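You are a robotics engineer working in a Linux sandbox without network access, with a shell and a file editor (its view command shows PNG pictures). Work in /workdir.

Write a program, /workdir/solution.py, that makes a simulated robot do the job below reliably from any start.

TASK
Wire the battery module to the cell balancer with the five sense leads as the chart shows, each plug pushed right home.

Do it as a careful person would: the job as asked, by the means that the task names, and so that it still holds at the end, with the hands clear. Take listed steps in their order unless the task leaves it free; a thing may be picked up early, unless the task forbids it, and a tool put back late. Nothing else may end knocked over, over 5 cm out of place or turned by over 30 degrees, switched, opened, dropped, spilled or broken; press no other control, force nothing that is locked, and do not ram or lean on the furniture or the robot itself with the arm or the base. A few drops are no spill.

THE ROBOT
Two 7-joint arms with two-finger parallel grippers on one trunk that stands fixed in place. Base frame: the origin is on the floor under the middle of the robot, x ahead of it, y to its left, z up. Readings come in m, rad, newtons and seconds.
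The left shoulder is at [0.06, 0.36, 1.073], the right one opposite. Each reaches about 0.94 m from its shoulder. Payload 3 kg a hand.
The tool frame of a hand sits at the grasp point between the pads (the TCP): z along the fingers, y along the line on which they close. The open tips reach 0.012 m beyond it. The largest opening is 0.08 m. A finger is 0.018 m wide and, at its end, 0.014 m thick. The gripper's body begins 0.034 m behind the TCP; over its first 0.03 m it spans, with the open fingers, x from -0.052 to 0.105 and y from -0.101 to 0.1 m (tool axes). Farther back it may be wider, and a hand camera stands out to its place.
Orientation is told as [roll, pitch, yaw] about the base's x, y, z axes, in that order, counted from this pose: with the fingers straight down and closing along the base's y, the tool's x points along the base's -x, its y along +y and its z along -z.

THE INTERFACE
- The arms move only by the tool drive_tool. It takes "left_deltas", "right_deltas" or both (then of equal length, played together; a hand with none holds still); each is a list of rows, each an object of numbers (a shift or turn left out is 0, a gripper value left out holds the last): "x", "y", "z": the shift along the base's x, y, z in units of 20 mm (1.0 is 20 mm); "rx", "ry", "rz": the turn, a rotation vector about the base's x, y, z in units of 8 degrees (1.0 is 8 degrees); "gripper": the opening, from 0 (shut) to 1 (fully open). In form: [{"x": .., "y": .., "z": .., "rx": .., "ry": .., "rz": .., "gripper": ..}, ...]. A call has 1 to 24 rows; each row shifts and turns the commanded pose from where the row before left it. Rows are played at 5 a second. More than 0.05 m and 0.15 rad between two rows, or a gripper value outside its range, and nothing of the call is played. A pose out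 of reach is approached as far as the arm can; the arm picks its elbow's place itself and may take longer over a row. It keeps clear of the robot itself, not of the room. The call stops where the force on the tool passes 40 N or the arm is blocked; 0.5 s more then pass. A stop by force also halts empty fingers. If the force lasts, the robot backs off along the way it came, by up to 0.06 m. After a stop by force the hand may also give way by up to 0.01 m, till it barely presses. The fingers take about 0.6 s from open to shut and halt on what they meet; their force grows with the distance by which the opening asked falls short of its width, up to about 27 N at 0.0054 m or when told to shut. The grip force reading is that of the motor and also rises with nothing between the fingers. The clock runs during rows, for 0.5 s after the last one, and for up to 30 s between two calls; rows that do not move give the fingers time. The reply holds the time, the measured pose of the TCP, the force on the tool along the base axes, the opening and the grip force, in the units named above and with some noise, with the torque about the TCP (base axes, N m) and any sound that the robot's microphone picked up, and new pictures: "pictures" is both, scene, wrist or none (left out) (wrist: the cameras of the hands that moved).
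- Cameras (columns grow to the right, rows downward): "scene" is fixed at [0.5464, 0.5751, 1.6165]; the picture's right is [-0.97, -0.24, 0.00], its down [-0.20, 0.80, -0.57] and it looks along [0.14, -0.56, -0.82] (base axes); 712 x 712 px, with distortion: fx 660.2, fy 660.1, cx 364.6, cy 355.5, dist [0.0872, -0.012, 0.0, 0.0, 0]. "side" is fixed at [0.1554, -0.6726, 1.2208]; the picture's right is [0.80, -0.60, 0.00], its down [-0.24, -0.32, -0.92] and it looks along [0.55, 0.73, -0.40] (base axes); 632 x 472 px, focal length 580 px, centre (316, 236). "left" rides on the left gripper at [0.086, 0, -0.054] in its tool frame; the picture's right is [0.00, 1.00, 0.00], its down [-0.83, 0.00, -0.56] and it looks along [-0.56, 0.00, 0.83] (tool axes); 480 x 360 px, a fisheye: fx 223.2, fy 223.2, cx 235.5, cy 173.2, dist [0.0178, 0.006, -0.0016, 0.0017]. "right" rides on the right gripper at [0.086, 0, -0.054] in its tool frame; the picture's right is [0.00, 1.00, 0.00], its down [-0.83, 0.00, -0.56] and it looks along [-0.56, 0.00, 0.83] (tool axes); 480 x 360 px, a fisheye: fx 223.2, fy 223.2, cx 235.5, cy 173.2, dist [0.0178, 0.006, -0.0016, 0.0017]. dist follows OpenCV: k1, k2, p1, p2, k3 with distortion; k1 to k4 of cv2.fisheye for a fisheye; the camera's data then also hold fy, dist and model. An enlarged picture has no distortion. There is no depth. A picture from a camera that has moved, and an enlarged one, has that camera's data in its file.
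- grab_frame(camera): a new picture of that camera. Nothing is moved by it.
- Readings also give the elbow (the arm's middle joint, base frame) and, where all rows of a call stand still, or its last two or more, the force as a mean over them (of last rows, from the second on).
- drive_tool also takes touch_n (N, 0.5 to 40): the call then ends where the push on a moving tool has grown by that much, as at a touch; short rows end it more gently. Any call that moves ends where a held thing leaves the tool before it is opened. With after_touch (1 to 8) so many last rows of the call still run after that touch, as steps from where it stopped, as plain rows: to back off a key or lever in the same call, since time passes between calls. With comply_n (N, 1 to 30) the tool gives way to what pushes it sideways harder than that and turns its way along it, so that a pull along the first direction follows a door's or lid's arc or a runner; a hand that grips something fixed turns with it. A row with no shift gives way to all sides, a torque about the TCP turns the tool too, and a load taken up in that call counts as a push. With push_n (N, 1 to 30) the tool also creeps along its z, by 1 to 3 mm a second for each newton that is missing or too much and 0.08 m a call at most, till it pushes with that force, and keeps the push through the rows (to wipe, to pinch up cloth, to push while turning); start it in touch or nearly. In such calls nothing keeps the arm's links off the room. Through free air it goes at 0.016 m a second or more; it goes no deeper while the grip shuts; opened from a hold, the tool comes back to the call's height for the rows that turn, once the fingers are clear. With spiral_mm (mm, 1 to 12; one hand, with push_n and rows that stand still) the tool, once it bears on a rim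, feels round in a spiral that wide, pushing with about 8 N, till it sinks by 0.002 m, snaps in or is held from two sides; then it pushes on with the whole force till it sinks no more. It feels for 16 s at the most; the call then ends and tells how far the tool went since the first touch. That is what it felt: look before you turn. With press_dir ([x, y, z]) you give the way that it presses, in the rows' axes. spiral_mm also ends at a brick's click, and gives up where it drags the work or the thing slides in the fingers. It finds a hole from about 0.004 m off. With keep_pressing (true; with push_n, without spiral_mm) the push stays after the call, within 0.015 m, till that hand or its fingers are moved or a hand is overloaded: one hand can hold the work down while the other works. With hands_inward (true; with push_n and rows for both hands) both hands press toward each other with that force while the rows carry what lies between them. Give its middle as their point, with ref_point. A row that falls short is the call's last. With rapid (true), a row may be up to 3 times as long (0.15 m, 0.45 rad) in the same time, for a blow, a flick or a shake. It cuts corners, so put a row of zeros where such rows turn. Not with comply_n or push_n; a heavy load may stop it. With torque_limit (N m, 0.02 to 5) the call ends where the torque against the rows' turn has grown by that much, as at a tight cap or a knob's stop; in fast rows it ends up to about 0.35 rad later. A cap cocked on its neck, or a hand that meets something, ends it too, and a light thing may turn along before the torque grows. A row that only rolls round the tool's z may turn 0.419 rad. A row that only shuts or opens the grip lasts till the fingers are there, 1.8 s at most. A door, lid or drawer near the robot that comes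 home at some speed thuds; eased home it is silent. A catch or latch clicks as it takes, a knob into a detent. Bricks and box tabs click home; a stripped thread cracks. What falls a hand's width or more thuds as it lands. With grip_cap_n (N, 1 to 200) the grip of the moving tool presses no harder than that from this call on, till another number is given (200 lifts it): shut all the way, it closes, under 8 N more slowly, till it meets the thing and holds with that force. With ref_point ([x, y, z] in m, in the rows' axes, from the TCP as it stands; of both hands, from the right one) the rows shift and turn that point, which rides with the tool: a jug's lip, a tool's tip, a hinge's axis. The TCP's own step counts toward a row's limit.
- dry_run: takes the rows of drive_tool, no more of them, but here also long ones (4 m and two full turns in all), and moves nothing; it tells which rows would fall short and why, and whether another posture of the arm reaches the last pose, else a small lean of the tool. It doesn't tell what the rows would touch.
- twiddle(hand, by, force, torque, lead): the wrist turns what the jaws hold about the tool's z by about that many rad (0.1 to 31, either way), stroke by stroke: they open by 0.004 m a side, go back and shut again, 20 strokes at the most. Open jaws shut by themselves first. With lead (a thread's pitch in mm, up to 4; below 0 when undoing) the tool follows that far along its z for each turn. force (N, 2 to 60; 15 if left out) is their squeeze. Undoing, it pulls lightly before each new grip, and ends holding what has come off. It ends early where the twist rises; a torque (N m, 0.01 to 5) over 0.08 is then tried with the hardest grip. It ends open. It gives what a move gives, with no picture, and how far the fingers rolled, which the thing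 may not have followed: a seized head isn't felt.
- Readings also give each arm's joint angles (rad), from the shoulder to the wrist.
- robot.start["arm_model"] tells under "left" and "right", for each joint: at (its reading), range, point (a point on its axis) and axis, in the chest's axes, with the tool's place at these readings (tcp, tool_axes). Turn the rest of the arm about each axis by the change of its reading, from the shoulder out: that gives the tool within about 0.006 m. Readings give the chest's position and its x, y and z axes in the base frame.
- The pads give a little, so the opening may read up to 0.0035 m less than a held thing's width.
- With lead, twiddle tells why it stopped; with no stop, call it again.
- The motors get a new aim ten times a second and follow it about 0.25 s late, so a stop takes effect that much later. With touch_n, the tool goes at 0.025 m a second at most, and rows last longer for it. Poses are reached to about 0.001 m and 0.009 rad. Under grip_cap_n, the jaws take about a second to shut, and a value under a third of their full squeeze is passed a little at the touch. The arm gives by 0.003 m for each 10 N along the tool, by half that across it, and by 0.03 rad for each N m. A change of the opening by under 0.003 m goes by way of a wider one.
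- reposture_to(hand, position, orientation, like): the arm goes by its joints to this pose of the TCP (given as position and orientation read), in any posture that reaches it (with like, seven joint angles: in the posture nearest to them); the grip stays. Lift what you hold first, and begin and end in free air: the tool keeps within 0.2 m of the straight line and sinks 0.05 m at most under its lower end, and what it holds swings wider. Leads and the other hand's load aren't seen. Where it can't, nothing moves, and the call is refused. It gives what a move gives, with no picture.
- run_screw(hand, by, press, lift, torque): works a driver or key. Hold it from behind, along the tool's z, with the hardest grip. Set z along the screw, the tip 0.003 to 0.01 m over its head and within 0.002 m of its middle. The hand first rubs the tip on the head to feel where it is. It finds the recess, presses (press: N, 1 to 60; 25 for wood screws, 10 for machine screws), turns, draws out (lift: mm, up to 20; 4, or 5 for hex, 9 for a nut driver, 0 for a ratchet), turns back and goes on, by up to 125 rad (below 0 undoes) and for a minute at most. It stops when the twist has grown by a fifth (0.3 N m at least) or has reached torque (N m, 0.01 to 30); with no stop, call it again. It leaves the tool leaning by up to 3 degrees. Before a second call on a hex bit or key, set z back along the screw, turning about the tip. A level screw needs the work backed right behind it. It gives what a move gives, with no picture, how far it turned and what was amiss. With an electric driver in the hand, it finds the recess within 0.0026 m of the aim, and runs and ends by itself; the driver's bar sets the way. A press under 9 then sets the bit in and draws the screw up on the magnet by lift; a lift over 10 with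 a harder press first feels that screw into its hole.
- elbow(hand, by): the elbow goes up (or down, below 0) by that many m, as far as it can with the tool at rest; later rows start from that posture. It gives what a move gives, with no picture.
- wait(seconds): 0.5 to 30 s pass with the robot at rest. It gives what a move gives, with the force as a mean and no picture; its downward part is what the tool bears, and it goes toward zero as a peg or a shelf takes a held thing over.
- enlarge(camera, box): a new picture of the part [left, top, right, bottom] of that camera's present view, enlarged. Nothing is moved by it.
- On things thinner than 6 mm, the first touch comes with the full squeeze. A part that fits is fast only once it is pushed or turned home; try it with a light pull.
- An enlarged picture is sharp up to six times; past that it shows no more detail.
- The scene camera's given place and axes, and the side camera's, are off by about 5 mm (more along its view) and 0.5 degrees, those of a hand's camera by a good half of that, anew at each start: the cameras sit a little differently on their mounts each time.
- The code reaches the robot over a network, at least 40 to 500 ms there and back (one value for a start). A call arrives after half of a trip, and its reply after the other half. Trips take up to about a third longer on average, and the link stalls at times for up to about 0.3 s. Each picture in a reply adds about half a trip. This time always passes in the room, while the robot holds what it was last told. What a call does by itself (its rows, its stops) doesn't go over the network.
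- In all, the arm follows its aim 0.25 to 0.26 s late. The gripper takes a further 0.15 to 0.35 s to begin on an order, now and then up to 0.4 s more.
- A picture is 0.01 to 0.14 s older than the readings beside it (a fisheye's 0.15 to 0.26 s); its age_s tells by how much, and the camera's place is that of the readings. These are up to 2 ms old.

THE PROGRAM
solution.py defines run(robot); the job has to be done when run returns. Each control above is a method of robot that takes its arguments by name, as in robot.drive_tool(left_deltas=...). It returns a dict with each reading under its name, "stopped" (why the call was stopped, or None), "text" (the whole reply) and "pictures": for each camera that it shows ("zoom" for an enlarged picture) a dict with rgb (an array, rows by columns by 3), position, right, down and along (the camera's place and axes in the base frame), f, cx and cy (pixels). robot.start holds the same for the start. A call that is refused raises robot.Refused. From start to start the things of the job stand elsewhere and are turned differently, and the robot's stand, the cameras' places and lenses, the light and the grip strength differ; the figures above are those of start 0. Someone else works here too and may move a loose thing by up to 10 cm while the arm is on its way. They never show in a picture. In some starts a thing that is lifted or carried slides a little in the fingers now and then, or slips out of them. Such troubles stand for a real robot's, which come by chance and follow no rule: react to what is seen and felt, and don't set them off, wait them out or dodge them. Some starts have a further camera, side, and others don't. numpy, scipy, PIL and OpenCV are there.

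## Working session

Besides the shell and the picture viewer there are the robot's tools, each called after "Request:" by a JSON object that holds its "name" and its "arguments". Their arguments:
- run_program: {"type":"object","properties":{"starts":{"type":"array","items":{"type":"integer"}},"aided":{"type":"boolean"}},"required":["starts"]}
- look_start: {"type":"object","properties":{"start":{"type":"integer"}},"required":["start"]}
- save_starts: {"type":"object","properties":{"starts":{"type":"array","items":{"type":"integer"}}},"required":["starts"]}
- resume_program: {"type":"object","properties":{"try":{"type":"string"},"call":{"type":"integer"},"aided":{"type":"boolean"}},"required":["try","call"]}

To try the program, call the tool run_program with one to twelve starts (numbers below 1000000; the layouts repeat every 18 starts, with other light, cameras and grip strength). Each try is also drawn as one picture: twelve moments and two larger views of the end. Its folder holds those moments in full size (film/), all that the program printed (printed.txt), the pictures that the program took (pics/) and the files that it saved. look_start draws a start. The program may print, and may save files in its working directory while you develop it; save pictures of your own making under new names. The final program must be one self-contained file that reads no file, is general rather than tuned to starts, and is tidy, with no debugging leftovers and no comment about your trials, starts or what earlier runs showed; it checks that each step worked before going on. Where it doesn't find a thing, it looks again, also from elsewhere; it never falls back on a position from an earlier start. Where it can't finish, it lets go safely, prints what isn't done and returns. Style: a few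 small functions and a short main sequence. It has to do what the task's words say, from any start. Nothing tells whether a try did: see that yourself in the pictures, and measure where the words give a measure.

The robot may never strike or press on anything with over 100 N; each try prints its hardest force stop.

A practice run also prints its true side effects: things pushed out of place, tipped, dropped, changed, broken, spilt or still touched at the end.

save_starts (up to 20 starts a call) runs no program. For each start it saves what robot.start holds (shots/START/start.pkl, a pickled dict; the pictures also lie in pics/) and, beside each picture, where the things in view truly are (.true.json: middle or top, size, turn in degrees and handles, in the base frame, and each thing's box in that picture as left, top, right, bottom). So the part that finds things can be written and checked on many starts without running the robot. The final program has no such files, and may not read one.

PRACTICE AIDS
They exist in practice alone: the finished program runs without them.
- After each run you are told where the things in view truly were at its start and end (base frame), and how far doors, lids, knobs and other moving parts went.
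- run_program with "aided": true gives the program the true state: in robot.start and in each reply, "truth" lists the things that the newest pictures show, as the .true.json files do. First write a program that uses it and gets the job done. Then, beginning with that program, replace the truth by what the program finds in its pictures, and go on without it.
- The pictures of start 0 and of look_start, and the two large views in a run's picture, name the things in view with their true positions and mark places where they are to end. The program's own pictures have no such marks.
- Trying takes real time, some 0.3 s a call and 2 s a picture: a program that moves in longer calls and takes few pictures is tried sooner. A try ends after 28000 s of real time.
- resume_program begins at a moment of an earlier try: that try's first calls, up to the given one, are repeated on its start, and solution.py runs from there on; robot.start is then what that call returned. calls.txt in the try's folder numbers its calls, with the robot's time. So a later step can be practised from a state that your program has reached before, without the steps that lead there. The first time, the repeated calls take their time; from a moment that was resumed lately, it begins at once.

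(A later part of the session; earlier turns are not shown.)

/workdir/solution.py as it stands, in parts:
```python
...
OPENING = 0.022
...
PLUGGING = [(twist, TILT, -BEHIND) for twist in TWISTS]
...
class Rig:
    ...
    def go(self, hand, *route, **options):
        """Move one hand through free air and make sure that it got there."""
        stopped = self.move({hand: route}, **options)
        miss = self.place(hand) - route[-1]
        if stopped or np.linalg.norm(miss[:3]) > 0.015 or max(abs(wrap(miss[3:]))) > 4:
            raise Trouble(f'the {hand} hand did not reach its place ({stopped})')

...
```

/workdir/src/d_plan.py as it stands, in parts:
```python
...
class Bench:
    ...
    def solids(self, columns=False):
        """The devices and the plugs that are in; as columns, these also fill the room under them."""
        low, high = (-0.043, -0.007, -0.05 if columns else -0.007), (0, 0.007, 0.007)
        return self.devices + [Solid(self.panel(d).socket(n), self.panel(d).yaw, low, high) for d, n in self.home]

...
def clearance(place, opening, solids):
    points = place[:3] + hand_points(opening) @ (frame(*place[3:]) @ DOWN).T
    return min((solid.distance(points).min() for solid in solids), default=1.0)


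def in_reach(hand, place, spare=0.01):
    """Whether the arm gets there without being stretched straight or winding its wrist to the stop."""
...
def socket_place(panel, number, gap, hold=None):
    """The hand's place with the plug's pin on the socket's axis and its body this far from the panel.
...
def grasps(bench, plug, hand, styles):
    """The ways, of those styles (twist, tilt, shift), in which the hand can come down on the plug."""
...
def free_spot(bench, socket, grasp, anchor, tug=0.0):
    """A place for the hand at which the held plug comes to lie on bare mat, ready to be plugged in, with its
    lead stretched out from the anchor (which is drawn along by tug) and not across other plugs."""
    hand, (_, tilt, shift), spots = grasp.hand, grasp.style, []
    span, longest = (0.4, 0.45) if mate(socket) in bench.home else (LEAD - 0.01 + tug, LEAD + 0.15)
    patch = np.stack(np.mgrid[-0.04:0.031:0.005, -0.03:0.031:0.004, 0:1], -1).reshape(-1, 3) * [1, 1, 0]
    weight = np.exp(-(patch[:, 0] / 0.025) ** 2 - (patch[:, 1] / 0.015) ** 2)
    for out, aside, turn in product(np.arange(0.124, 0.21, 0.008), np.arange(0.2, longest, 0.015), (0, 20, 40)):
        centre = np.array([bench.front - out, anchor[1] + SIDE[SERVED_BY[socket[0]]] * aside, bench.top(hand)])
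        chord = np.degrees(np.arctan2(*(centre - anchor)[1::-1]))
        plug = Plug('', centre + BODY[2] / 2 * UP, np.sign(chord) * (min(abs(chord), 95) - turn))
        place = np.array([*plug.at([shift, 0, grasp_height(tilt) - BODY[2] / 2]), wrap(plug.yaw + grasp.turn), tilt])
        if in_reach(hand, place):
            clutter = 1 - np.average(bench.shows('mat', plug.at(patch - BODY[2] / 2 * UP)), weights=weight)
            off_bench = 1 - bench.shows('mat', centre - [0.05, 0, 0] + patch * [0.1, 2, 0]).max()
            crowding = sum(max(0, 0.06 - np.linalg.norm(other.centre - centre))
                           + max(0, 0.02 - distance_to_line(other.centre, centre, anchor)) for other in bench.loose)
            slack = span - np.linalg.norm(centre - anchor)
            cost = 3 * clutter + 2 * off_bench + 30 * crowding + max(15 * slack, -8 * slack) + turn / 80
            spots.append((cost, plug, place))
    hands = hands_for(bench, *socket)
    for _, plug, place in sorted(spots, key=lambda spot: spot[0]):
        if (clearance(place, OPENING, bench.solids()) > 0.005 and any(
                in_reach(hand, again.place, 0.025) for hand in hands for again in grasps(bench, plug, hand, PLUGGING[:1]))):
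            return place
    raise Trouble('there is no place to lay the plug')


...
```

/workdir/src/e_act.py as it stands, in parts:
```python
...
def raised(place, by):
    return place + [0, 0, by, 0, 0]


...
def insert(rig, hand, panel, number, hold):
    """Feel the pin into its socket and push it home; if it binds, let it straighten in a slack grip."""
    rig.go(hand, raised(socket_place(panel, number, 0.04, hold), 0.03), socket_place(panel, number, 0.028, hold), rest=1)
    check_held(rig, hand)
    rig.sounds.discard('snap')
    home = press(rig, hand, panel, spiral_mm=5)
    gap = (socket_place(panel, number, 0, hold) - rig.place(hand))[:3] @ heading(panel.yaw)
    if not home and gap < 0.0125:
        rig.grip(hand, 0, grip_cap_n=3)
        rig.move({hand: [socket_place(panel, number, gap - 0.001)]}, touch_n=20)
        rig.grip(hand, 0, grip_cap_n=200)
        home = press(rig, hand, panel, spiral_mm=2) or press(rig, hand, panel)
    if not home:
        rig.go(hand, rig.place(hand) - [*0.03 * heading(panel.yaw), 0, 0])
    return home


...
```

```bash
cd /workdir && cat src/*.py > solution.py && cat src/b_sockets.py src/c_plugs.py; awk 'length>120{print FILENAME": "FNR": "length}' src/*.py
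```

```text
# ---------------------------------------------------------------- sockets

@dataclass
class Panel:
    """A row of five sockets; number 0 is the leftmost. Its yaw points into the panel."""
    centre: np.ndarray
    yaw: float

    def socket(self, number):
        return self.centre + (2 - number) * PITCH * heading(self.yaw + 90)

    @property
    def sockets(self):
        return np.array([self.socket(number) for number in range(5)])


def ring_image(pic, device):
    """Brightness, signed so that the rings stand out: dark on the module, light on the balancer."""
    return (-1 if device == 'module' else 1) * np.log(pic['rgb'].astype(np.float32).mean(2) + 10)


def find_panel(pic, device, height=0.79, step=0.002):
    """The rough place of a row of five rings ahead of the camera, or None."""
    xs = pic['position'][0] + np.arange(0.12, 0.48, step)
    ys = pic['position'][1] + np.arange(-0.35, 0.35, step)
    grid = np.stack(np.meshgrid(xs, ys, [height], indexing='ij'), -1)[:, :, 0]
    image = ring_image(pic, device)
    spokes = [np.array([0, np.cos(a), np.sin(a)]) * RING for a in np.arange(8) * np.pi / 4]
    contrast = [sample(pic, image, grid + 0.6 * s) - sample(pic, image, grid + 1.5 * s) for s in spokes]
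    contrast = np.sort(contrast, 0)[:4].mean(0)
    best = (0.2, None)
    for yaw in range(-16, 17, 2):
        five = np.array([ndimage.shift(contrast, heading(yaw + 90)[:2] * k * PITCH / step, order=1)
                         for k in range(-2, 3)])
        score = (five.min(0) + five.mean(0)) / 2
        i, j = np.unravel_index(score.argmax(), score.shape)
        if score[i, j] > best[0]:
            best = (score[i, j], Panel(grid[i, j], yaw))
    return best[1]


def ring_pixels(pic, device, panel, step=0.00012):
    """The pixels of the five rings' middles, each sought near where the panel puts it."""
    span, inner = np.arange(-170, 171) * step, np.arange(-92, 93) * step
    radius = np.hypot(*np.meshgrid(inner, inner)) - RING
    template = (-radius * np.exp(-(radius / 0.0008) ** 2 / 2)).astype(np.float32)
    across, image, found = heading(panel.yaw + 90), ring_image(pic, device), []
    for socket in panel.sockets:
        grid = socket + span[:, None, None] * UP + span[None, :, None] * across
        match = cv2.matchTemplate(sample(pic, image, grid, cv2.BORDER_REPLICATE), template, cv2.TM_CCOEFF)
        found.append(grid[92:-92, 92:-92][np.unravel_index(match.argmax(), match.shape)])
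    return project(pic, np.array(found))


def fit_panel(pics, device, panel):
    """The panel and the camera's mounting error that explain all views, and the worst ring's miss (pixels).

    The arm is allowed a slight error of its own in each view.
    """
    def cameras(v):
        return [remounted(pic, v[4:10] + own) for pic, own in zip(pics, v[10:].reshape(-1, 6))]

    def misses(v):
        return np.ravel([project(pic, Panel(v[:3], v[3]).sockets) - uv for pic, uv in zip(cameras(v), seen)])

    spread = np.r_[0.002, 0.002, 0.003, [0.004] * 3, np.tile(np.repeat([0.0003, 0.0008], 3), len(pics))]
    v = np.r_[panel.centre, panel.yaw, 0 * spread]
    for _ in range(3):
        seen = [ring_pixels(pic, device, Panel(v[:3], v[3])) for pic in cameras(v)]
        v = optimize.least_squares(lambda v: np.r_[np.arcsinh(misses(v) / 0.1), v[4:] / spread], v,
                                   x_scale=np.r_[[0.001] * 3, 1, spread]).x
    return Panel(v[:3], v[3]), v[4:10], np.median(np.linalg.norm(misses(v).reshape(-1, 5, 2), axis=-1), 0).max()


# ---------------------------------------------------------------- colours and the chart

def ramp(value, low, high):
    return np.clip((value - low) / (high - low), 0, 1).astype(np.float32)


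def tints(rgb):
    """Redness and blueness against green, and brightness, all as logarithms."""
    r, g, b = np.moveaxis(np.log(rgb.astype(np.float32) + 6), -1, 0)
    return r - g, b - g, np.log(rgb.mean(-1, dtype=np.float32) + 6)


def colour_maps(pic):
    """For each lead colour, how much (0 to 1) each pixel has it, judged against the mat around it."""
    red, blue, light = tints(cv2.GaussianBlur(pic['rgb'], (0, 0), 0.6))
    mat = np.log(MAT[[0, 2]])
    for reach in (0.25, 0.12, 0.08):
        on_mat = (np.hypot(red - mat[0], blue - mat[1]) < reach) & (red + blue < -0.25)
        if on_mat.any():
            mat = np.median(red[on_mat]), np.median(blue[on_mat])
    usual = np.median(light[on_mat] if on_mat.any() else light)
    weight = (on_mat & (light > usual - 0.6)).astype(np.float32)
    total, count = (cv2.blur(layer, (91, 91)) for layer in ((light - usual) * weight, weight))
    red, blue, light = red - mat[0], blue - mat[1], light - usual - total / (count + 0.02)
    plain = ramp(np.maximum(abs(red - blue), red - 0.15), 0.45, 0.25)
    grey = ramp(np.minimum(red, blue + 0.03), 0.05, 0.14)
    return {'black': np.maximum(ramp(light, -0.4, -0.85), grey * ramp(light, 0.2, 0)) * plain,
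            'white': grey * ramp(light, -0.45, -0.25) * plain,
            'yellow': ramp(red - blue, 0.3, 0.85) * ramp(-blue, 0.05, 0.2) * ramp(red + blue, 0.6, 0.3),
            'blue': ramp(blue - red, 0.25, 0.65),
            'red': ramp(red, 0.33, 0.72) * ramp(red + blue, 0.3, 0.6),
            'mat': ramp(np.hypot(red, blue), 0.18, 0.1)}


def coloured(pic):
    """The picture with its colour maps, these kept to the bench: the floor is as grey as some plugs."""
    maps = colour_maps(pic)
    mat, bench = ndimage.binary_opening(maps['mat'] > 0.7, iterations=3), np.zeros_like(maps['mat'])
    if mat.any():
        cv2.fillConvexPoly(bench, cv2.convexHull(np.argwhere(mat.T)), 1)
    return {**pic, 'maps': {name: share * bench for name, share in maps.items()}, 'bench': bench}


def read_chart(pic, distance=0.5):
    """The colours of the chart's rows from the top down, or None. The yellow bar gives their shape."""
    maps, best = colour_maps(pic), (0.4, None)
    plain = 1 - np.max([maps[colour] for colour in COLOURS[2:]], 0)
    blobs, count = ndimage.label(ndimage.binary_fill_holes(maps['yellow'] > 0.5))
    for blob in range(1, count + 1):
        v, u = np.nonzero(blobs == blob)
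        if not 400 < len(u) < 20000:
            continue
        light = tints(pic['rgb'])[2]
        light -= np.median(light[v, u])
        maps.update(black=ramp(light, -0.4, -0.7) * plain, white=ramp(light, 0.05, 0.2) * plain)
        rays = np.column_stack([(u - pic['cx']) / pic['f'], (v - pic['cy']) / pic['f'], u * 0 + 1]) @ pic['axes'].T
        bar = pic['position'] + rays * distance / rays[:, :1]
        midline = abs(bar[:, 2] - np.polyval(np.polyfit(bar[:, 1], bar[:, 2], 1), bar[:, 1])) < 0.002
        for pitch in np.arange(0.02, 0.06, 0.001):
            rows = bar + np.arange(4, -5, -1)[:, None, None] * pitch * UP
            on_paper = ramp(np.median(sample(pic, light, rows[:, midline] - pitch / 2 * UP), 1), 0.05, 0.2)
            lettered = sample(pic, light, rows).std(1) > 0.08
            share = np.array([sample(pic, maps[colour], rows).mean(1) * on_paper * lettered for colour in COLOURS]).T
            for five in (share[first:first + 5] for first in range(5)):
                if len(set(five.argmax(1))) == 5 and five.max(1).min() > best[0]:
                    best = (five.max(1).min(), [COLOURS[i] for i in five.argmax(1)])
    return best[1]


# ---------------------------------------------------------------- plugs

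@dataclass
class Plug:
    """A plug's colour, the middle of its body, the way that its pin points, how much lies over it
    and how badly its outline fits the pictures."""
    colour: str
    centre: np.ndarray
    yaw: float
    rise: float = 0.0
    roll: float = 0.0
    cover: float = 0.0
    mismatch: float = 0.0

    def at(self, offset):
        return self.centre + np.asarray(offset) @ frame(self.yaw, self.rise).T

    @property
    def parts(self):
        """The cores of its body and of the sleeve behind it, without their rounded skin."""
        c, s, _ = heading(self.roll)
        return self.at(CUBE * (BODY - 2 * ROUND) @ [[1, 0, 0], [0, c, s], [0, -s, c]]), self.at(SLEEVE)


def in_sight(pic, points, solids):
    """Which points the camera sees against the bench, past the fingers or between them, clear of the solids."""
    right, down, along = np.moveaxis((points - pic['position']) @ pic['axes'], -1, 0)
    seen = (sample(pic, pic['bench'], points) > 0.99) & ((down < 0.25 * along) | (abs(right) < 0.03 * along))
    for solid in solids:
        seen &= ~solid.hides(pic['position'], points)
    return seen


class Window:
    """What a picture shows of a plug's colour, on a plane through the plug that faces the camera."""
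    GRID = np.mgrid[-45:46, -45:46].reshape(2, -1).T * 0.0008

    def __init__(self, pic, plug, solids):
        self.eye, ray = pic['position'], plug.centre - pic['position']
        self.depth = np.linalg.norm(ray)
        self.axes = frame(np.degrees(np.arctan2(ray[1], ray[0])), np.degrees(np.arcsin(ray[2] / self.depth)))
        self.blur = max(0.0007, 1.2 * self.depth / pic['f'])
        behind = self.eye + 1.5 * (ray + self.GRID @ self.axes[:, 1:].T)
        shares = np.array([sample(pic, pic['maps'][colour], behind) for colour in COLOURS])
        self.shown = shares[COLOURS.index(plug.colour)]
        self.foreign = shares.max(0) - self.shown
        hidden = np.maximum(0.6 * shares[0], shares[1:].max(0)) - self.shown    # black may be a mere shadow
        self.weight = in_sight(pic, behind, solids) * (1 - hidden.clip(0))

    def outside(self, plug, cells=slice(None)):
        """How far the cells lie outside the outlines of the plug's body and of its sleeve."""
        distances = []
        for corners in plug.parts:
            seen = (corners - self.eye) @ self.axes
            seen = seen[:, 1:] * self.depth / seen[:, :1]
            hull = seen[cv2.convexHull(seen.astype(np.float32), returnPoints=False).ravel()]
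            normals = (np.roll(hull, -1, 0) - hull) @ [[0, -1], [1, 0]]
            normals /= np.linalg.norm(normals, axis=1, keepdims=True) + 1e-12
            distances.append((normals @ self.GRID[cells].T - (hull * normals).sum(1)[:, None]).max(0))
        return np.array(distances) - ROUND

    def misses(self, plug, cells, swell):
        drawn = 0.5 - 0.5 * np.tanh((self.outside(plug, cells).min(0) - swell) / self.blur)
        return (drawn - self.shown[cells]) * self.weight[cells]


def fit_plug(pics, plug, spread, solids):
    """The plug moved, within a spread (along, across, up, yaw, rise, roll), till its outline fits."""
    def moved(v):
        v = v[:6] * spread
        return Plug(plug.colour, plug.at(v[:3]), wrap(plug.yaw + v[3]), plug.rise + v[4], plug.roll + v[5])

    def misses(v):
        return np.concatenate([w.misses(moved(v), cells, v[6] * 0.0002) for w, cells in zip(windows, near)] + [v])

    windows, v = [Window(pic, plug, solids) for pic in pics], np.zeros(7)
    for band in (0.008, 0.004):
        near = [np.flatnonzero(window.outside(moved(v))[0] < band) for window in windows]
        fit = optimize.least_squares(misses, v, method='lm', max_nfev=70)
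        v = fit.x
    found, counted = moved(v), sum(np.sum(w.weight[cells] ** 2) for w, cells in zip(windows, near))
    found.cover = min(np.average(w.foreign, weights=(w.outside(found).min(0) < -0.0005) + 1e-9) for w in windows)
    found.mismatch = np.sqrt((np.sum(fit.fun[:-7] ** 2) + 5) / (counted + 5))
    return found


def best_fit(pics, guesses, spread, solids, worst=0.3):
    """The best of the fits from several guesses, or None if none is good."""
    found = min((fit_plug(pics, guess, spread, solids) for guess in guesses), key=lambda plug: plug.mismatch)
    return found if found.mismatch < worst else None


def pin_down(pics, plug, top, solids):
    """The plug's whole pose from close pictures taken from two sides, or None if it is not there."""
    grid = np.mgrid[-0.04:0.04:0.002, -0.04:0.04:0.002, 0.007:0.05:0.003].reshape(3, 40, -1).T + [*plug.centre[:2], top]
    score = -8 * np.linalg.norm(grid - plug.centre, axis=-1)
    for pic in pics:
        width = 0.005 * pic['f'] / np.linalg.norm(plug.centre - pic['position'])
        score += sample(pic, cv2.GaussianBlur(pic['maps'][plug.colour], (0, 0), width), grid)
    thickest = grid[np.unravel_index(score.argmax(), score.shape)]
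    guesses = [plug] + [Plug(plug.colour, thickest, plug.yaw, 0, roll) for roll in (0, 60, -60)]
    return best_fit(pics, guesses, [0.008, 0.008, 0.004, 15, 6, 20], solids)


def held_plug(pic, usual):
    """The plug in the fingers, from where the mat shows between them, above its nose and below its rear.
    Where another lead hides an edge, the plug is taken to lie as level as it can."""
    maps, steps, across = colour_maps(pic), np.arange(-0.008, 0.016, 0.0002), np.arange(-0.012, 0.012, 0.0002)
    mat, foreign = maps['mat'], sum(maps[colour] for colour in COLOURS[2:] if colour != usual.colour)
    lines = sample(pic, mat, usual.at([[[0, y, z] for y in across] for z in np.arange(0.009, 0.022, 0.001)])) > 0.5
    aside = np.median([across[gap].mean() for gap in lines if 0.009 < gap.sum() * 0.0002 < 0.015] or [0])

    def edge(x, y, way):
        line = usual.at([[x, y + aside, way * (BODY[1 if usual.roll else 2] / 2 + step)] for step in steps])
        end = steps[np.argmax(np.r_[sample(pic, mat, line)[:-1], 1] > 0.5)]
        hidden = (sample(pic, foreign, line) > 0.3) & (abs(steps - end + 0.003) < 0.003)
        return sorted([way * end, way * (end - 0.0002 * hidden.sum())])

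    noses, rears = edge(0.0145, 0, 1), max(edge(-0.0145, y, -1) for y in (-0.004, 0.004))
    nose = np.clip(rears[0], *noses)
    rear = np.clip(nose, *rears)
    if max(abs(nose), abs(rear)) > 0.012:
        nose = rear = 0
    rise = usual.rise + np.degrees((nose - rear) / 0.024)
    return replace(usual, centre=usual.at([0, aside, (nose + rear) / 2]), rise=rise)


def tail(pic, image, plug):
    """How plainly a sleeve and a lead leave the plug's rear (0 to 2)."""
    sleeve = plug.at(np.outer(np.linspace(-0.019, -0.026, 8), [1, 0, 0]))
    fan = sleeve[-1] + np.array([np.outer(np.linspace(0.004, 0.024, 12), -heading(plug.yaw + turn) - 0.1 * UP)
                                 for turn in range(-48, 49, 6)])
    return sample(pic, image, sleeve).mean() + sample(pic, image, fan).mean(1).max()


def patches_like_plugs(footprint, step):
    """Cells of a view from above where a body-sized patch stands alone, each with its direction."""
    cells, scores = np.mgrid[-10:11, -10:11] * step, []
    for yaw in range(0, 180, 15):
        along, across = abs(np.tensordot(frame(yaw)[:2, :2].T, cells, 1))
        body, sides = (along < 0.013) & (across < 0.0045), (along < 0.013) & (abs(across - 0.012) < 0.002)
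        scores.append(cv2.filter2D(footprint, -1, body / body.sum() - 1.2 * sides / sides.sum()))
    score, best = np.max(scores, 0), np.argmax(scores, 0)
    peaks = np.argwhere((score > 0.45) & (score == ndimage.maximum_filter(score, 13))).tolist()
    return [(i, j, 15 * best[i, j]) for i, j in sorted(peaks, key=lambda peak: -score[tuple(peak)])[:4]]


def find_plugs(pic, middle, size, solids, step=0.002):
    """The plugs that lie on a patch of the bench."""
    xs, ys = (np.arange(-half, half, step) for half in np.divide(size, 2))
    grid = middle + np.stack(np.meshgrid(xs, ys, [0.0], indexing='ij'), -1)[:, :, 0]
    seen, found = in_sight(pic, grid + 0.007 * UP, solids), []
    for colour in COLOURS:
        image = np.maximum(pic['maps'][colour], 0.6 * (1 - pic['bench']))    # a lead may run on beyond the bench
        footprint = np.minimum(*(sample(pic, image, grid + z * UP) for z in (0.002, 0.013))) * seen
        for i, j, yaw in patches_like_plugs(footprint, step):
            plug = Plug(colour, grid[i, j] + BODY[2] / 2 * UP, yaw)
            for _ in range(2):
                ways = [Plug(colour, plug.centre, plug.yaw + turn) for turn in (0, 180)]
                tails = [tail(pic, image, way) for way in ways]
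                plug = fit_plug([pic], ways[np.argmax(tails)], [0.005, 0.005, 0.0003, 15, 1, 3], solids)
            if (plug.mismatch < 0.27 and min(tails) < min(1.4, max(tails) - 0.3)
                    and all(solid.distance(plug.centre) > 0.007 for solid in solids)):
                found.append(plug)
    plugs = []
    for plug in sorted(found, key=lambda plug: plug.mismatch):
        if all(np.linalg.norm(other.centre - plug.centre) > 0.011 for other in plugs):
            plugs.append(plug)
    return plugs
src/d_plan.py: 218: 124
src/e_act.py: 246: 121
```

```bash
cd /workdir && python3 - <<'E'
p='src/d_plan.py'; s=open(p).read()
old='''        if (clearance(place, OPENING, bench.solids()) > 0.005 and any(
                in_reach(hand, again.place, 0.025) for hand in hands for again in grasps(bench, plug, hand, PLUGGING[:1]))):
            return place
'''
new='''        later = (again for hand in hands for again in grasps(bench, plug, hand, PLUGGING[:1]))
        if (clearance(place, OPENING, bench.solids()) > 0.005
                and any(in_reach(again.hand, again.place, 0.025) for again in later)):
            return place
'''
assert old in s; open(p,'w').write(s.replace(old,new))
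p='src/e_act.py'; s=open(p).read()
old='''    rig.go(hand, raised(socket_place(panel, number, 0.04, hold), 0.03), socket_place(panel, number, 0.028, hold), rest=1)
'''
new='''    above = raised(socket_place(panel, number, 0.04, hold), 0.03)
    rig.go(hand, above, socket_place(panel, number, 0.028, hold), rest=1)
'''
assert old in s; open(p,'w').write(s.replace(old,new))
E
cat src/*.py > solution.py; python3 -c "import solution"; cp -r src src_v7; cp solution.py /tmp/final_v7.py; md5sum solution.py
```

```text
c7b14ea7914dd3075e61aebce384234c  solution.py
```

Request:
{"name": "run_program", "arguments": {"starts": [400,401,402,403,404,405,406,407,408,409,410,411]}}

```text
start 400: the program ran to its end; ended at 727 s after 325 calls; force stops 0; side effects: none; picture: runs/032_start400/film.png
truly, at the start (base frame, m): black sense lead middle [0.76, 0.266, 0.742]; black plug middle [0.772, 0.537, 0.747], turned 177.0 degrees; black plug middle [0.747, -0.006, 0.747], turned 177.0 degrees; white sense lead middle [0.628, 0.211, 0.742]; white plug middle [0.622, 0.483, 0.747], turned -179.0 degrees; white plug middle [0.635, -0.061, 0.747], turned -179.0 degrees; yellow sense lead middle [0.723, 0.188, 0.742]; yellow plug middle [0.726, 0.458, 0.747], turned -179.0 degrees; yellow plug middle [0.722, -0.082, 0.747], turned 176.0 degrees; blue sense lead middle [0.704, 0.001, 0.744]; blue plug middle [0.746, 0.266, 0.747], turned -178.0 degrees; blue plug middle [0.655, -0.265, 0.747], turned 171.0 degrees; red sense lead middle [0.696, 0.033, 0.742]; red plug middle [0.699, 0.3, 0.747], turned -178.0 degrees; red plug middle [0.701, -0.235, 0.747], turned 179.0 degrees
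truly, at the end (base frame, m): black sense lead middle [0.667, 0.242, 0.76]; black plug middle [0.76, 0.355, 0.79], turned 90.0 degrees; black plug middle [0.76, 0.055, 0.79], turned 89.0 degrees; white sense lead middle [0.638, 0.168, 0.76]; white plug middle [0.76, 0.315, 0.79], turned 90.0 degrees; white plug middle [0.76, 0.015, 0.79], turned -90.0 degrees; yellow sense lead middle [0.651, 0.15, 0.755]; yellow plug middle [0.76, 0.275, 0.79], turned 90.0 degrees; yellow plug middle [0.76, -0.025, 0.79], turned -90.0 degrees; blue sense lead middle [0.647, 0.063, 0.758]; blue plug middle [0.76, 0.235, 0.79], turned 90.0 degrees; blue plug middle [0.76, -0.065, 0.79], turned -90.0 degrees; red sense lead middle [0.643, 0.045, 0.758]; red plug middle [0.76, 0.195, 0.79], turned 90.0 degrees; red plug middle [0.76, -0.105, 0.79], turned -90.0 degrees
All five leads are plugged in.

start 401: the program ran to its end; ended at 595 s after 293 calls; force stops 0; side effects: none; picture: runs/032_start401/film.png
truly, at the start (base frame, m): black sense lead middle [0.748, 0.225, 0.742]; black plug middle [0.753, 0.496, 0.747], turned 179.0 degrees; black plug middle [0.744, -0.047, 0.747], turned 179.0 degrees; white sense lead middle [0.652, 0.192, 0.742]; white plug middle [0.663, 0.464, 0.747], turned 177.0 degrees; white plug middle [0.657, -0.079, 0.747], turned -176.0 degrees; yellow sense lead middle [0.732, 0.143, 0.743]; yellow plug middle [0.74, 0.414, 0.747], turned 179.0 degrees; yellow plug middle [0.725, -0.129, 0.747], turned -174.0 degrees; blue sense lead middle [0.63, -0.004, 0.742]; blue plug middle [0.612, 0.267, 0.747], turned -176.0 degrees; blue plug middle [0.649, -0.275, 0.747], turned -176.0 degrees; red sense lead middle [0.729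, -0.049, 0.742]; red plug middle [0.68, 0.218, 0.747], turned -169.0 degrees; red plug middle [0.78, -0.315, 0.747], turned -169.0 degrees
truly, at the end (base frame, m): black sense lead middle [0.656, 0.181, 0.758]; black plug middle [0.76, 0.305, 0.79], turned 90.0 degrees; black plug middle [0.76, 0.005, 0.79], turned -117.0 degrees; white sense lead middle [0.646, 0.138, 0.757]; white plug middle [0.76, 0.265, 0.79], turned 90.0 degrees; white plug middle [0.76, -0.035, 0.79], turned -90.0 degrees; yellow sense lead middle [0.65, 0.099, 0.759]; yellow plug middle [0.76, 0.225, 0.79], turned 90.0 degrees; yellow plug middle [0.76, -0.075, 0.79], turned -90.0 degrees; blue sense lead middle [0.644, 0.018, 0.759]; blue plug middle [0.76, 0.185, 0.79], turned 90.0 degrees; blue plug middle [0.76, -0.115, 0.79], turned -90.0 degrees; red sense lead middle [0.639, 0.002, 0.759]; red plug middle [0.76, 0.145, 0.79], turned 90.0 degrees; red plug middle [0.76, -0.155, 0.79], turned -90.0 degrees
All five leads are plugged in.

start 402: the program ran to its end; ended at 645 s after 325 calls; force stops 1, the hardest at 162 N; side effects: none; picture: runs/032_start402/film.png
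truly, at the start (base frame, m): black sense lead middle [0.731, 0.115, 0.742]; black plug middle [0.74, 0.387, 0.747], turned 178.0 degrees; black plug middle [0.722, -0.157, 0.747], turned 178.0 degrees; white sense lead middle [0.622, 0.258, 0.742]; white plug middle [0.644, 0.529, 0.747], turned 175.0 degrees; white plug middle [0.599, -0.013, 0.747], turned 175.0 degrees; yellow sense lead middle [0.711, 0.231, 0.742]; yellow plug middle [0.709, 0.503, 0.747], turned -180.0 degrees; yellow plug middle [0.713, -0.04, 0.747], turned -180.0 degrees; blue sense lead middle [0.57, 0.068, 0.742]; blue plug middle [0.569, 0.34, 0.747], turned -180.0 degrees; blue plug middle [0.571, -0.204, 0.747], turned -180.0 degrees; red sense lead middle [0.662, 0.017, 0.742]; red plug middle [0.695, 0.287, 0.747], turned 173.0 degrees; red plug middle [0.63, -0.253, 0.747], turned 173.0 degrees
truly, at the end (base frame, m): black sense lead middle [0.65, 0.229, 0.767]; black plug middle [0.76, 0.405, 0.79], turned -90.0 degrees; black plug middle [0.76, 0.105, 0.79], turned 91.0 degrees; white sense lead middle [0.642, 0.235, 0.759]; white plug middle [0.76, 0.365, 0.79], turned 90.0 degrees; white plug middle [0.76, 0.065, 0.79], turned -90.0 degrees; yellow sense lead middle [0.648, 0.194, 0.758]; yellow plug middle [0.76, 0.325, 0.79], turned 90.0 degrees; yellow plug middle [0.76, 0.025, 0.79], turned -90.0 degrees; blue sense lead middle [0.637, 0.122, 0.763]; blue plug middle [0.76, 0.285, 0.79], turned 165.0 degrees; blue plug middle [0.76, -0.015, 0.79], turned -103.0 degrees; red sense lead middle [0.659, 0.116, 0.757]; red plug middle [0.76, 0.245, 0.79], turned 90.0 degrees; red plug middle [0.76, -0.055, 0.79], turned -90.0 degrees
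All five leads are plugged in.

start 403: the program ran to its end; ended at 699 s after 332 calls; force stops 0; side effects: none; picture: runs/032_start403/film.png
truly, at the start (base frame, m): black sense lead middle [0.658, 0.273, 0.742]; black plug middle [0.656, 0.545, 0.747], turned -180.0 degrees; black plug middle [0.66, 0.001, 0.747], turned -180.0 degrees; white sense lead middle [0.581, 0.275, 0.742]; white plug middle [0.577, 0.547, 0.747], turned -179.0 degrees; white plug middle [0.585, 0.003, 0.747], turned -175.0 degrees; yellow sense lead middle [0.742, 0.27, 0.743]; yellow plug middle [0.777, 0.537, 0.747], turned 160.0 degrees; yellow plug middle [0.714, 0.0, 0.747], turned 173.0 degrees; blue sense lead middle [0.605, 0.153, 0.742]; blue plug middle [0.619, 0.425, 0.747], turned 177.0 degrees; blue plug middle [0.587, -0.118, 0.747], turned 175.0 degrees; red sense lead middle [0.713, 0.152, 0.742]; red plug middle [0.697, 0.424, 0.747], turned -177.0 degrees; red plug middle [0.729, -0.119, 0.747], turned -177.0 degrees
truly, at the end (base frame, m): black sense lead middle [0.66, 0.272, 0.758]; black plug middle [0.76, 0.455, 0.79], turned 90.0 degrees; black plug middle [0.76, 0.155, 0.79], turned -90.0 degrees; white sense lead middle [0.637, 0.266, 0.76]; white plug middle [0.76, 0.415, 0.79], turned 90.0 degrees; white plug middle [0.76, 0.115, 0.79], turned -90.0 degrees; yellow sense lead middle [0.643, 0.236, 0.758]; yellow plug middle [0.76, 0.375, 0.79], turned 90.0 degrees; yellow plug middle [0.76, 0.075, 0.79], turned -90.0 degrees; blue sense lead middle [0.645, 0.187, 0.759]; blue plug middle [0.76, 0.335, 0.79], turned 90.0 degrees; blue plug middle [0.759, 0.035, 0.79], turned -90.0 degrees; red sense lead middle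 [0.646, 0.141, 0.758]; red plug middle [0.76, 0.295, 0.79], turned 90.0 degrees; red plug middle [0.76, -0.005, 0.79], turned -90.0 degrees
All five leads are plugged in.

start 404: the program ran to its end; ended at 980 s after 444 calls; force stops 2, the hardest at 46 N; side effects: none; picture: runs/032_start404/film.png
truly, at the start (base frame, m): black sense lead middle [0.71, 0.349, 0.743]; black plug middle [0.754, 0.617, 0.747], turned 170.0 degrees; black plug middle [0.663, 0.081, 0.747], turned 171.0 degrees; white sense lead middle [0.613, 0.298, 0.742]; white plug middle [0.642, 0.568, 0.747], turned 174.0 degrees; white plug middle [0.585, 0.028, 0.747], turned 174.0 degrees; yellow sense lead middle [0.751, 0.266, 0.742]; yellow plug middle [0.777, 0.537, 0.747], turned 172.0 degrees; yellow plug middle [0.727, -0.004, 0.747], turned 175.0 degrees; blue sense lead middle [0.623, 0.23, 0.743]; blue plug middle [0.602, 0.5, 0.747], turned -177.0 degrees; blue plug middle [0.642, -0.041, 0.747], turned -176.0 degrees; red sense lead middle [0.692, 0.216, 0.742]; red plug middle [0.697, 0.484, 0.747], turned 178.0 degrees; red plug middle [0.688, -0.052, 0.747], turned 179.0 degrees
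truly, at the end (base frame, m): black sense lead middle [0.639, 0.31, 0.758]; black plug middle [0.76, 0.455, 0.79], turned 90.0 degrees; black plug middle [0.76, 0.155, 0.79], turned -90.0 degrees; white sense lead middle [0.643, 0.283, 0.76]; white plug middle [0.76, 0.415, 0.79], turned 90.0 degrees; white plug middle [0.76, 0.114, 0.79], turned -89.0 degrees; yellow sense lead middle [0.653, 0.202, 0.763]; yellow plug middle [0.76, 0.375, 0.79], turned 140.0 degrees; yellow plug middle [0.76, 0.075, 0.79], turned -90.0 degrees; blue sense lead middle [0.66, 0.225, 0.761]; blue plug middle [0.76, 0.335, 0.79], turned 90.0 degrees; blue plug middle [0.76, 0.035, 0.79], turned -90.0 degrees; red sense lead middle [0.661, 0.174, 0.76]; red plug middle [0.76, 0.295, 0.79], turned 89.0 degrees; red plug middle [0.76, -0.005, 0.79], turned -85.0 degrees
All five leads are plugged in.

start 405: the program ran to its end; ended at 639 s after 280 calls; force stops 0; side effects: none; picture: runs/032_start405/film.png
truly, at the start (base frame, m): black sense lead middle [0.641, 0.173, 0.742]; black plug middle [0.642, 0.444, 0.747], turned 179.0 degrees; black plug middle [0.634, -0.096, 0.747], turned -175.0 degrees; white sense lead middle [0.603, 0.213, 0.742]; white plug middle [0.607, 0.485, 0.747], turned 179.0 degrees; white plug middle [0.599, -0.059, 0.747], turned 179.0 degrees; yellow sense lead middle [0.716, 0.207, 0.743]; yellow plug middle [0.709, 0.479, 0.747], turned -179.0 degrees; yellow plug middle [0.722, -0.065, 0.747], turned -179.0 degrees; blue sense lead middle [0.64, 0.027, 0.743]; blue plug middle [0.623, 0.293, 0.747], turned 166.0 degrees; blue plug middle [0.66, -0.242, 0.747], turned -176.0 degrees; red sense lead middle [0.712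, 0.05, 0.742]; red plug middle [0.677, 0.32, 0.747], turned -173.0 degrees; red plug middle [0.747, -0.22, 0.747], turned -173.0 degrees
truly, at the end (base frame, m): black sense lead middle [0.658, 0.174, 0.757]; black plug middle [0.76, 0.355, 0.79], turned 90.0 degrees; black plug middle [0.76, 0.055, 0.79], turned -90.0 degrees; white sense lead middle [0.638, 0.169, 0.759]; white plug middle [0.76, 0.315, 0.79], turned 90.0 degrees; white plug middle [0.76, 0.015, 0.79], turned -90.0 degrees; yellow sense lead middle [0.65, 0.152, 0.759]; yellow plug middle [0.76, 0.275, 0.79], turned 90.0 degrees; yellow plug middle [0.76, -0.025, 0.79], turned -90.0 degrees; blue sense lead middle [0.661, 0.055, 0.757]; blue plug middle [0.76, 0.235, 0.79], turned 90.0 degrees; blue plug middle [0.76, -0.065, 0.79], turned -90.0 degrees; red sense lead middle [0.649, 0.049, 0.759]; red plug middle [0.76, 0.195, 0.79], turned 90.0 degrees; red plug middle [0.76, -0.105, 0.79], turned -90.0 degrees
All five leads are plugged in.

start 406: the program ran to its end; ended at 707 s after 317 calls; force stops 0; side effects: none; picture: runs/032_start406/film.png
truly, at the start (base frame, m): black sense lead middle [0.666, 0.211, 0.742]; black plug middle [0.661, 0.483, 0.747], turned -179.0 degrees; black plug middle [0.672, -0.061, 0.747], turned -179.0 degrees; white sense lead middle [0.598, 0.189, 0.742]; white plug middle [0.621, 0.46, 0.747], turned 175.0 degrees; white plug middle [0.574, -0.082, 0.747], turned 175.0 degrees; yellow sense lead middle [0.732, 0.183, 0.742]; yellow plug middle [0.741, 0.452, 0.747], turned -178.0 degrees; yellow plug middle [0.726, -0.087, 0.747], turned 178.0 degrees; blue sense lead middle [0.625, 0.105, 0.742]; blue plug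 middle [0.632, 0.377, 0.747], turned 178.0 degrees; blue plug middle [0.618, -0.167, 0.747], turned 178.0 degrees; red sense lead middle [0.704, -0.024, 0.743]; red plug middle [0.751, 0.235, 0.747], turned 153.0 degrees; red plug middle [0.691, -0.292, 0.747], turned 174.0 degrees
truly, at the end (base frame, m): black sense lead middle [0.65, 0.195, 0.759]; black plug middle [0.76, 0.355, 0.79], turned 90.0 degrees; black plug middle [0.76, 0.055, 0.79], turned -90.0 degrees; white sense lead middle [0.646, 0.187, 0.761]; white plug middle [0.76, 0.315, 0.79], turned 90.0 degrees; white plug middle [0.76, 0.015, 0.79], turned -90.0 degrees; yellow sense lead middle [0.649, 0.138, 0.758]; yellow plug middle [0.76, 0.275, 0.79], turned 90.0 degrees; yellow plug middle [0.76, -0.025, 0.79], turned -90.0 degrees; blue sense lead middle [0.704, 0.082, 0.786]; blue plug middle [0.76, 0.235, 0.79], turned 90.0 degrees; blue plug middle [0.76, -0.065, 0.79], turned -91.0 degrees; red sense lead middle [0.647, 0.026, 0.756]; red plug middle [0.76, 0.195, 0.79], turned 90.0 degrees; red plug middle [0.76, -0.105, 0.79], turned -90.0 degrees
All five leads are plugged in.

start 407: the program ran to its end; ended at 761 s after 361 calls; force stops 0; side effects: none; picture: runs/032_start407/film.png
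truly, at the start (base frame, m): black sense lead middle [0.659, 0.222, 0.742]; black plug middle [0.666, 0.494, 0.747], turned 179.0 degrees; black plug middle [0.649, -0.049, 0.747], turned 176.0 degrees; white sense lead middle [0.593, 0.163, 0.742]; white plug middle [0.619, 0.432, 0.747], turned 175.0 degrees; white plug middle [0.57, -0.107, 0.747], turned 176.0 degrees; yellow sense lead middle [0.747, 0.089, 0.742]; yellow plug middle [0.738, 0.361, 0.747], turned -178.0 degrees; yellow plug middle [0.757, -0.183, 0.747], turned -178.0 degrees; blue sense lead middle [0.588, 0.018, 0.743]; blue plug middle [0.568, 0.281, 0.747], turned 165.0 degrees; blue plug middle [0.612, -0.25, 0.747], turned -173.0 degrees; red sense lead middle [0.674, 0.121, 0.742]; red plug middle [0.694, 0.393, 0.747], turned 175.0 degrees; red plug middle [0.65, -0.149, 0.747], turned 167.0 degrees
truly, at the end (base frame, m): black sense lead middle [0.644, 0.22, 0.76]; black plug middle [0.76, 0.355, 0.79], turned 90.0 degrees; black plug middle [0.76, 0.055, 0.79], turned -91.0 degrees; white sense lead middle [0.646, 0.184, 0.759]; white plug middle [0.76, 0.315, 0.79], turned 90.0 degrees; white plug middle [0.76, 0.015, 0.79], turned -90.0 degrees; yellow sense lead middle [0.649, 0.098, 0.758]; yellow plug middle [0.76, 0.275, 0.79], turned 90.0 degrees; yellow plug middle [0.76, -0.025, 0.79], turned -90.0 degrees; blue sense lead middle [0.643, 0.074, 0.761]; blue plug middle [0.76, 0.235, 0.79], turned 110.0 degrees; blue plug middle [0.76, -0.065, 0.79], turned -90.0 degrees; red sense lead middle [0.67, 0.09, 0.759]; red plug middle [0.76, 0.195, 0.79], turned 90.0 degrees; red plug middle [0.76, -0.105, 0.79], turned 40.0 degrees
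All five leads are plugged in.

start 408: the program ran to its end; ended at 792 s after 361 calls; force stops 1, the hardest at 45 N; side effects: none; picture: runs/032_start408/film.png
truly, at the start (base frame, m): black sense lead middle [0.642, 0.247, 0.742]; black plug middle [0.645, 0.519, 0.747], turned 179.0 degrees; black plug middle [0.638, -0.025, 0.747], turned 179.0 degrees; white sense lead middle [0.578, 0.148, 0.742]; white plug middle [0.583, 0.419, 0.747], turned 179.0 degrees; white plug middle [0.57, -0.123, 0.747], turned 180.0 degrees; yellow sense lead middle [0.714, 0.227, 0.742]; yellow plug middle [0.686, 0.498, 0.747], turned -174.0 degrees; yellow plug middle [0.741, -0.043, 0.747], turned -174.0 degrees; blue sense lead middle [0.58, 0.05, 0.743]; blue plug middle [0.563, 0.318, 0.747], turned 172.0 degrees; blue plug middle [0.582, -0.216, 0.747], turned 165.0 degrees; red sense lead middle [0.685, 0.128, 0.743]; red plug middle [0.607, 0.387, 0.747], turned -151.0 degrees; red plug middle [0.736, -0.139, 0.747], turned -170.0 degrees; wiring chart middle [1.058, -0.065, 0.902], turned -91.0 degrees
truly, at the end (base frame, m): black sense lead middle [0.643, 0.238, 0.758]; black plug middle [0.76, 0.405, 0.79], turned 90.0 degrees; black plug middle [0.76, 0.105, 0.79], turned -90.0 degrees; white sense lead middle [0.637, 0.219, 0.76]; white plug middle [0.76, 0.365, 0.79], turned 90.0 degrees; white plug middle [0.76, 0.065, 0.79], turned -90.0 degrees; yellow sense lead middle [0.645, 0.2, 0.759]; yellow plug middle [0.76, 0.325, 0.79], turned 90.0 degrees; yellow plug middle [0.76, 0.025, 0.79], turned -98.0 degrees; blue sense lead middle [0.68, 0.113, 0.792]; blue plug middle [0.76, 0.285, 0.79], turned 90.0 degrees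; blue plug middle [0.76, -0.015, 0.79], turned -90.0 degrees; red sense lead middle [0.638, 0.098, 0.76]; red plug middle [0.76, 0.245, 0.79], turned 90.0 degrees; red plug middle [0.76, -0.055, 0.79], turned -90.0 degrees
All five leads are plugged in.

start 409: the program ran to its end; ended at 618 s after 312 calls; force stops 0; side effects: none; picture: runs/032_start409/film.png
truly, at the start (base frame, m): black sense lead middle [0.674, 0.227, 0.742]; black plug middle [0.689, 0.499, 0.747], turned 177.0 degrees; black plug middle [0.659, -0.045, 0.747], turned 177.0 degrees; white sense lead middle [0.605, 0.235, 0.742]; white plug middle [0.606, 0.507, 0.747], turned 180.0 degrees; white plug middle [0.603, -0.037, 0.747], turned 180.0 degrees; yellow sense lead middle [0.76, 0.225, 0.742]; yellow plug middle [0.771, 0.497, 0.747], turned 178.0 degrees; yellow plug middle [0.75, -0.046, 0.747], turned 177.0 degrees; blue sense lead middle [0.746, 0.01, 0.743]; blue plug middle [0.734, 0.281, 0.747], turned -169.0 degrees; blue plug middle [0.757, -0.262, 0.747], turned -177.0 degrees; red sense lead middle [0.736, 0.145, 0.742]; red plug middle [0.754, 0.416, 0.747], turned 178.0 degrees; red plug middle [0.713, -0.126, 0.747], turned 176.0 degrees
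truly, at the end (base frame, m): black sense lead middle [0.674, 0.197, 0.76]; black plug middle [0.76, 0.355, 0.79], turned -90.0 degrees; black plug middle [0.76, 0.055, 0.79], turned -90.0 degrees; white sense lead middle [0.639, 0.171, 0.76]; white plug middle [0.76, 0.315, 0.79], turned 90.0 degrees; white plug middle [0.76, 0.015, 0.79], turned -90.0 degrees; yellow sense lead middle [0.653, 0.158, 0.759]; yellow plug middle [0.759, 0.275, 0.79], turned 90.0 degrees; yellow plug middle [0.76, -0.025, 0.79], turned 88.0 degrees; blue sense lead middle [0.664, 0.053, 0.757]; blue plug middle [0.76, 0.235, 0.79], turned 90.0 degrees; blue plug middle [0.76, -0.065, 0.79], turned -90.0 degrees; red sense lead middle [0.663, 0.085, 0.759]; red plug middle [0.76, 0.195, 0.79], turned 89.0 degrees; red plug middle [0.76, -0.105, 0.79], turned 165.0 degrees
All five leads are plugged in.

start 410: the program ran to its end; ended at 557 s after 260 calls; force stops 0; side effects: none; picture: runs/032_start410/film.png
truly, at the start (base frame, m): black sense lead middle [0.699, 0.123, 0.743]; black plug middle [0.762, 0.387, 0.747], turned 168.0 degrees; black plug middle [0.652, -0.144, 0.747], turned 173.0 degrees; white sense lead middle [0.574, 0.109, 0.742]; white plug middle [0.579, 0.381, 0.747], turned 179.0 degrees; white plug middle [0.568, -0.163, 0.747], turned 179.0 degrees; yellow sense lead middle [0.721, 0.13, 0.742]; yellow plug middle [0.701, 0.401, 0.747], turned -175.0 degrees; yellow plug middle [0.745, -0.141, 0.747], turned -175.0 degrees; blue sense lead middle [0.609, 0.039, 0.742]; blue plug middle [0.618, 0.311, 0.747], turned 178.0 degrees; blue plug middle [0.599, -0.233, 0.747], turned 178.0 degrees; red sense lead middle [0.692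, 0.004, 0.743]; red plug middle [0.687, 0.274, 0.747], turned -178.0 degrees; red plug middle [0.702, -0.266, 0.747], turned -179.0 degrees; wiring chart middle [0.996, -0.197, 0.902], turned -96.0 degrees
truly, at the end (base frame, m): black sense lead middle [0.648, 0.142, 0.758]; black plug middle [0.76, 0.305, 0.79], turned 90.0 degrees; black plug middle [0.76, 0.005, 0.79], turned -90.0 degrees; white sense lead middle [0.637, 0.114, 0.761]; white plug middle [0.76, 0.265, 0.79], turned 90.0 degrees; white plug middle [0.76, -0.035, 0.79], turned -90.0 degrees; yellow sense lead middle [0.662, 0.112, 0.758]; yellow plug middle [0.76, 0.225, 0.79], turned 90.0 degrees; yellow plug middle [0.76, -0.075, 0.79], turned -114.0 degrees; blue sense lead middle [0.637, 0.036, 0.762]; blue plug middle [0.76, 0.185, 0.79], turned 90.0 degrees; blue plug middle [0.76, -0.115, 0.79], turned -90.0 degrees; red sense lead middle [0.654, -0.001, 0.757]; red plug middle [0.76, 0.145, 0.79], turned 90.0 degrees; red plug middle [0.76, -0.155, 0.79], turned -90.0 degrees
All five leads are plugged in.

start 411: the program ran to its end; ended at 572 s after 272 calls; force stops 0; side effects: none; picture: runs/032_start411/film.png
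truly, at the start (base frame, m): black sense lead middle [0.76, 0.233, 0.742]; black plug middle [0.782, 0.504, 0.747], turned 174.0 degrees; black plug middle [0.741, -0.038, 0.747], turned 176.0 degrees; white sense lead middle [0.575, 0.092, 0.742]; white plug middle [0.564, 0.364, 0.747], turned -178.0 degrees; white plug middle [0.587, -0.179, 0.747], turned -178.0 degrees; yellow sense lead middle [0.723, 0.114, 0.742]; yellow plug middle [0.727, 0.386, 0.747], turned 179.0 degrees; yellow plug middle [0.719, -0.158, 0.747], turned 179.0 degrees; blue sense lead middle [0.639, 0.175, 0.742]; blue plug middle [0.605, 0.444, 0.747], turned -173.0 degrees; blue plug middle [0.672, -0.095, 0.747], turned -173.0 degrees; red sense lead middle [0.7, 0.04, 0.742]; red plug middle [0.699, 0.312, 0.747], turned -180.0 degrees; red plug middle [0.702, -0.232, 0.747], turned -180.0 degrees; wiring chart middle [1.008, -0.158, 0.902], turned -89.0 degrees
truly, at the end (base frame, m): black sense lead middle [0.655, 0.24, 0.759]; black plug middle [0.76, 0.355, 0.79], turned 90.0 degrees; black plug middle [0.76, 0.055, 0.79], turned -51.0 degrees; white sense lead middle [0.637, 0.158, 0.761]; white plug middle [0.76, 0.315, 0.79], turned 90.0 degrees; white plug middle [0.76, 0.015, 0.79], turned -90.0 degrees; yellow sense lead middle [0.638, 0.124, 0.76]; yellow plug middle [0.76, 0.275, 0.79], turned 90.0 degrees; yellow plug middle [0.76, -0.025, 0.79], turned -90.0 degrees; blue sense lead middle [0.643, 0.107, 0.762]; blue plug middle [0.76, 0.235, 0.79], turned 90.0 degrees; blue plug middle [0.76, -0.065, 0.79], turned -135.0 degrees; red sense lead middle [0.645, 0.036, 0.758]; red plug middle [0.76, 0.195, 0.79], turned 90.0 degrees; red plug middle [0.76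, -0.105, 0.79], turned -90.0 degrees
All five leads are plugged in.
```

```bash
cd /workdir && ls runs/032_start402 runs/032_start402/film; ls runs/032_start402/pics | wc -l; head -5 runs/032_start402/calls.txt | cut -c1-300; grep -n -i "stop\|force" runs/032_start402/calls.txt | cut -c1-300 | head
```

```text
runs/032_start402:
calls.txt
film
film.png
pics
printed.txt
solution.py

runs/032_start402/film:
00_0s.png
01_21s.png
02_45s.png
03_91s.png
04_120s.png
05_148s.png
06_188s.png
07_241s.png
08_307s.png
09_433s.png
10_540s.png
11_645s.png
188
1 2.4 s drive_tool
2 2.5 s grab_frame
3 2.8 s grab_frame
4 5.0 s drive_tool
5 5.1 s enlarge
```

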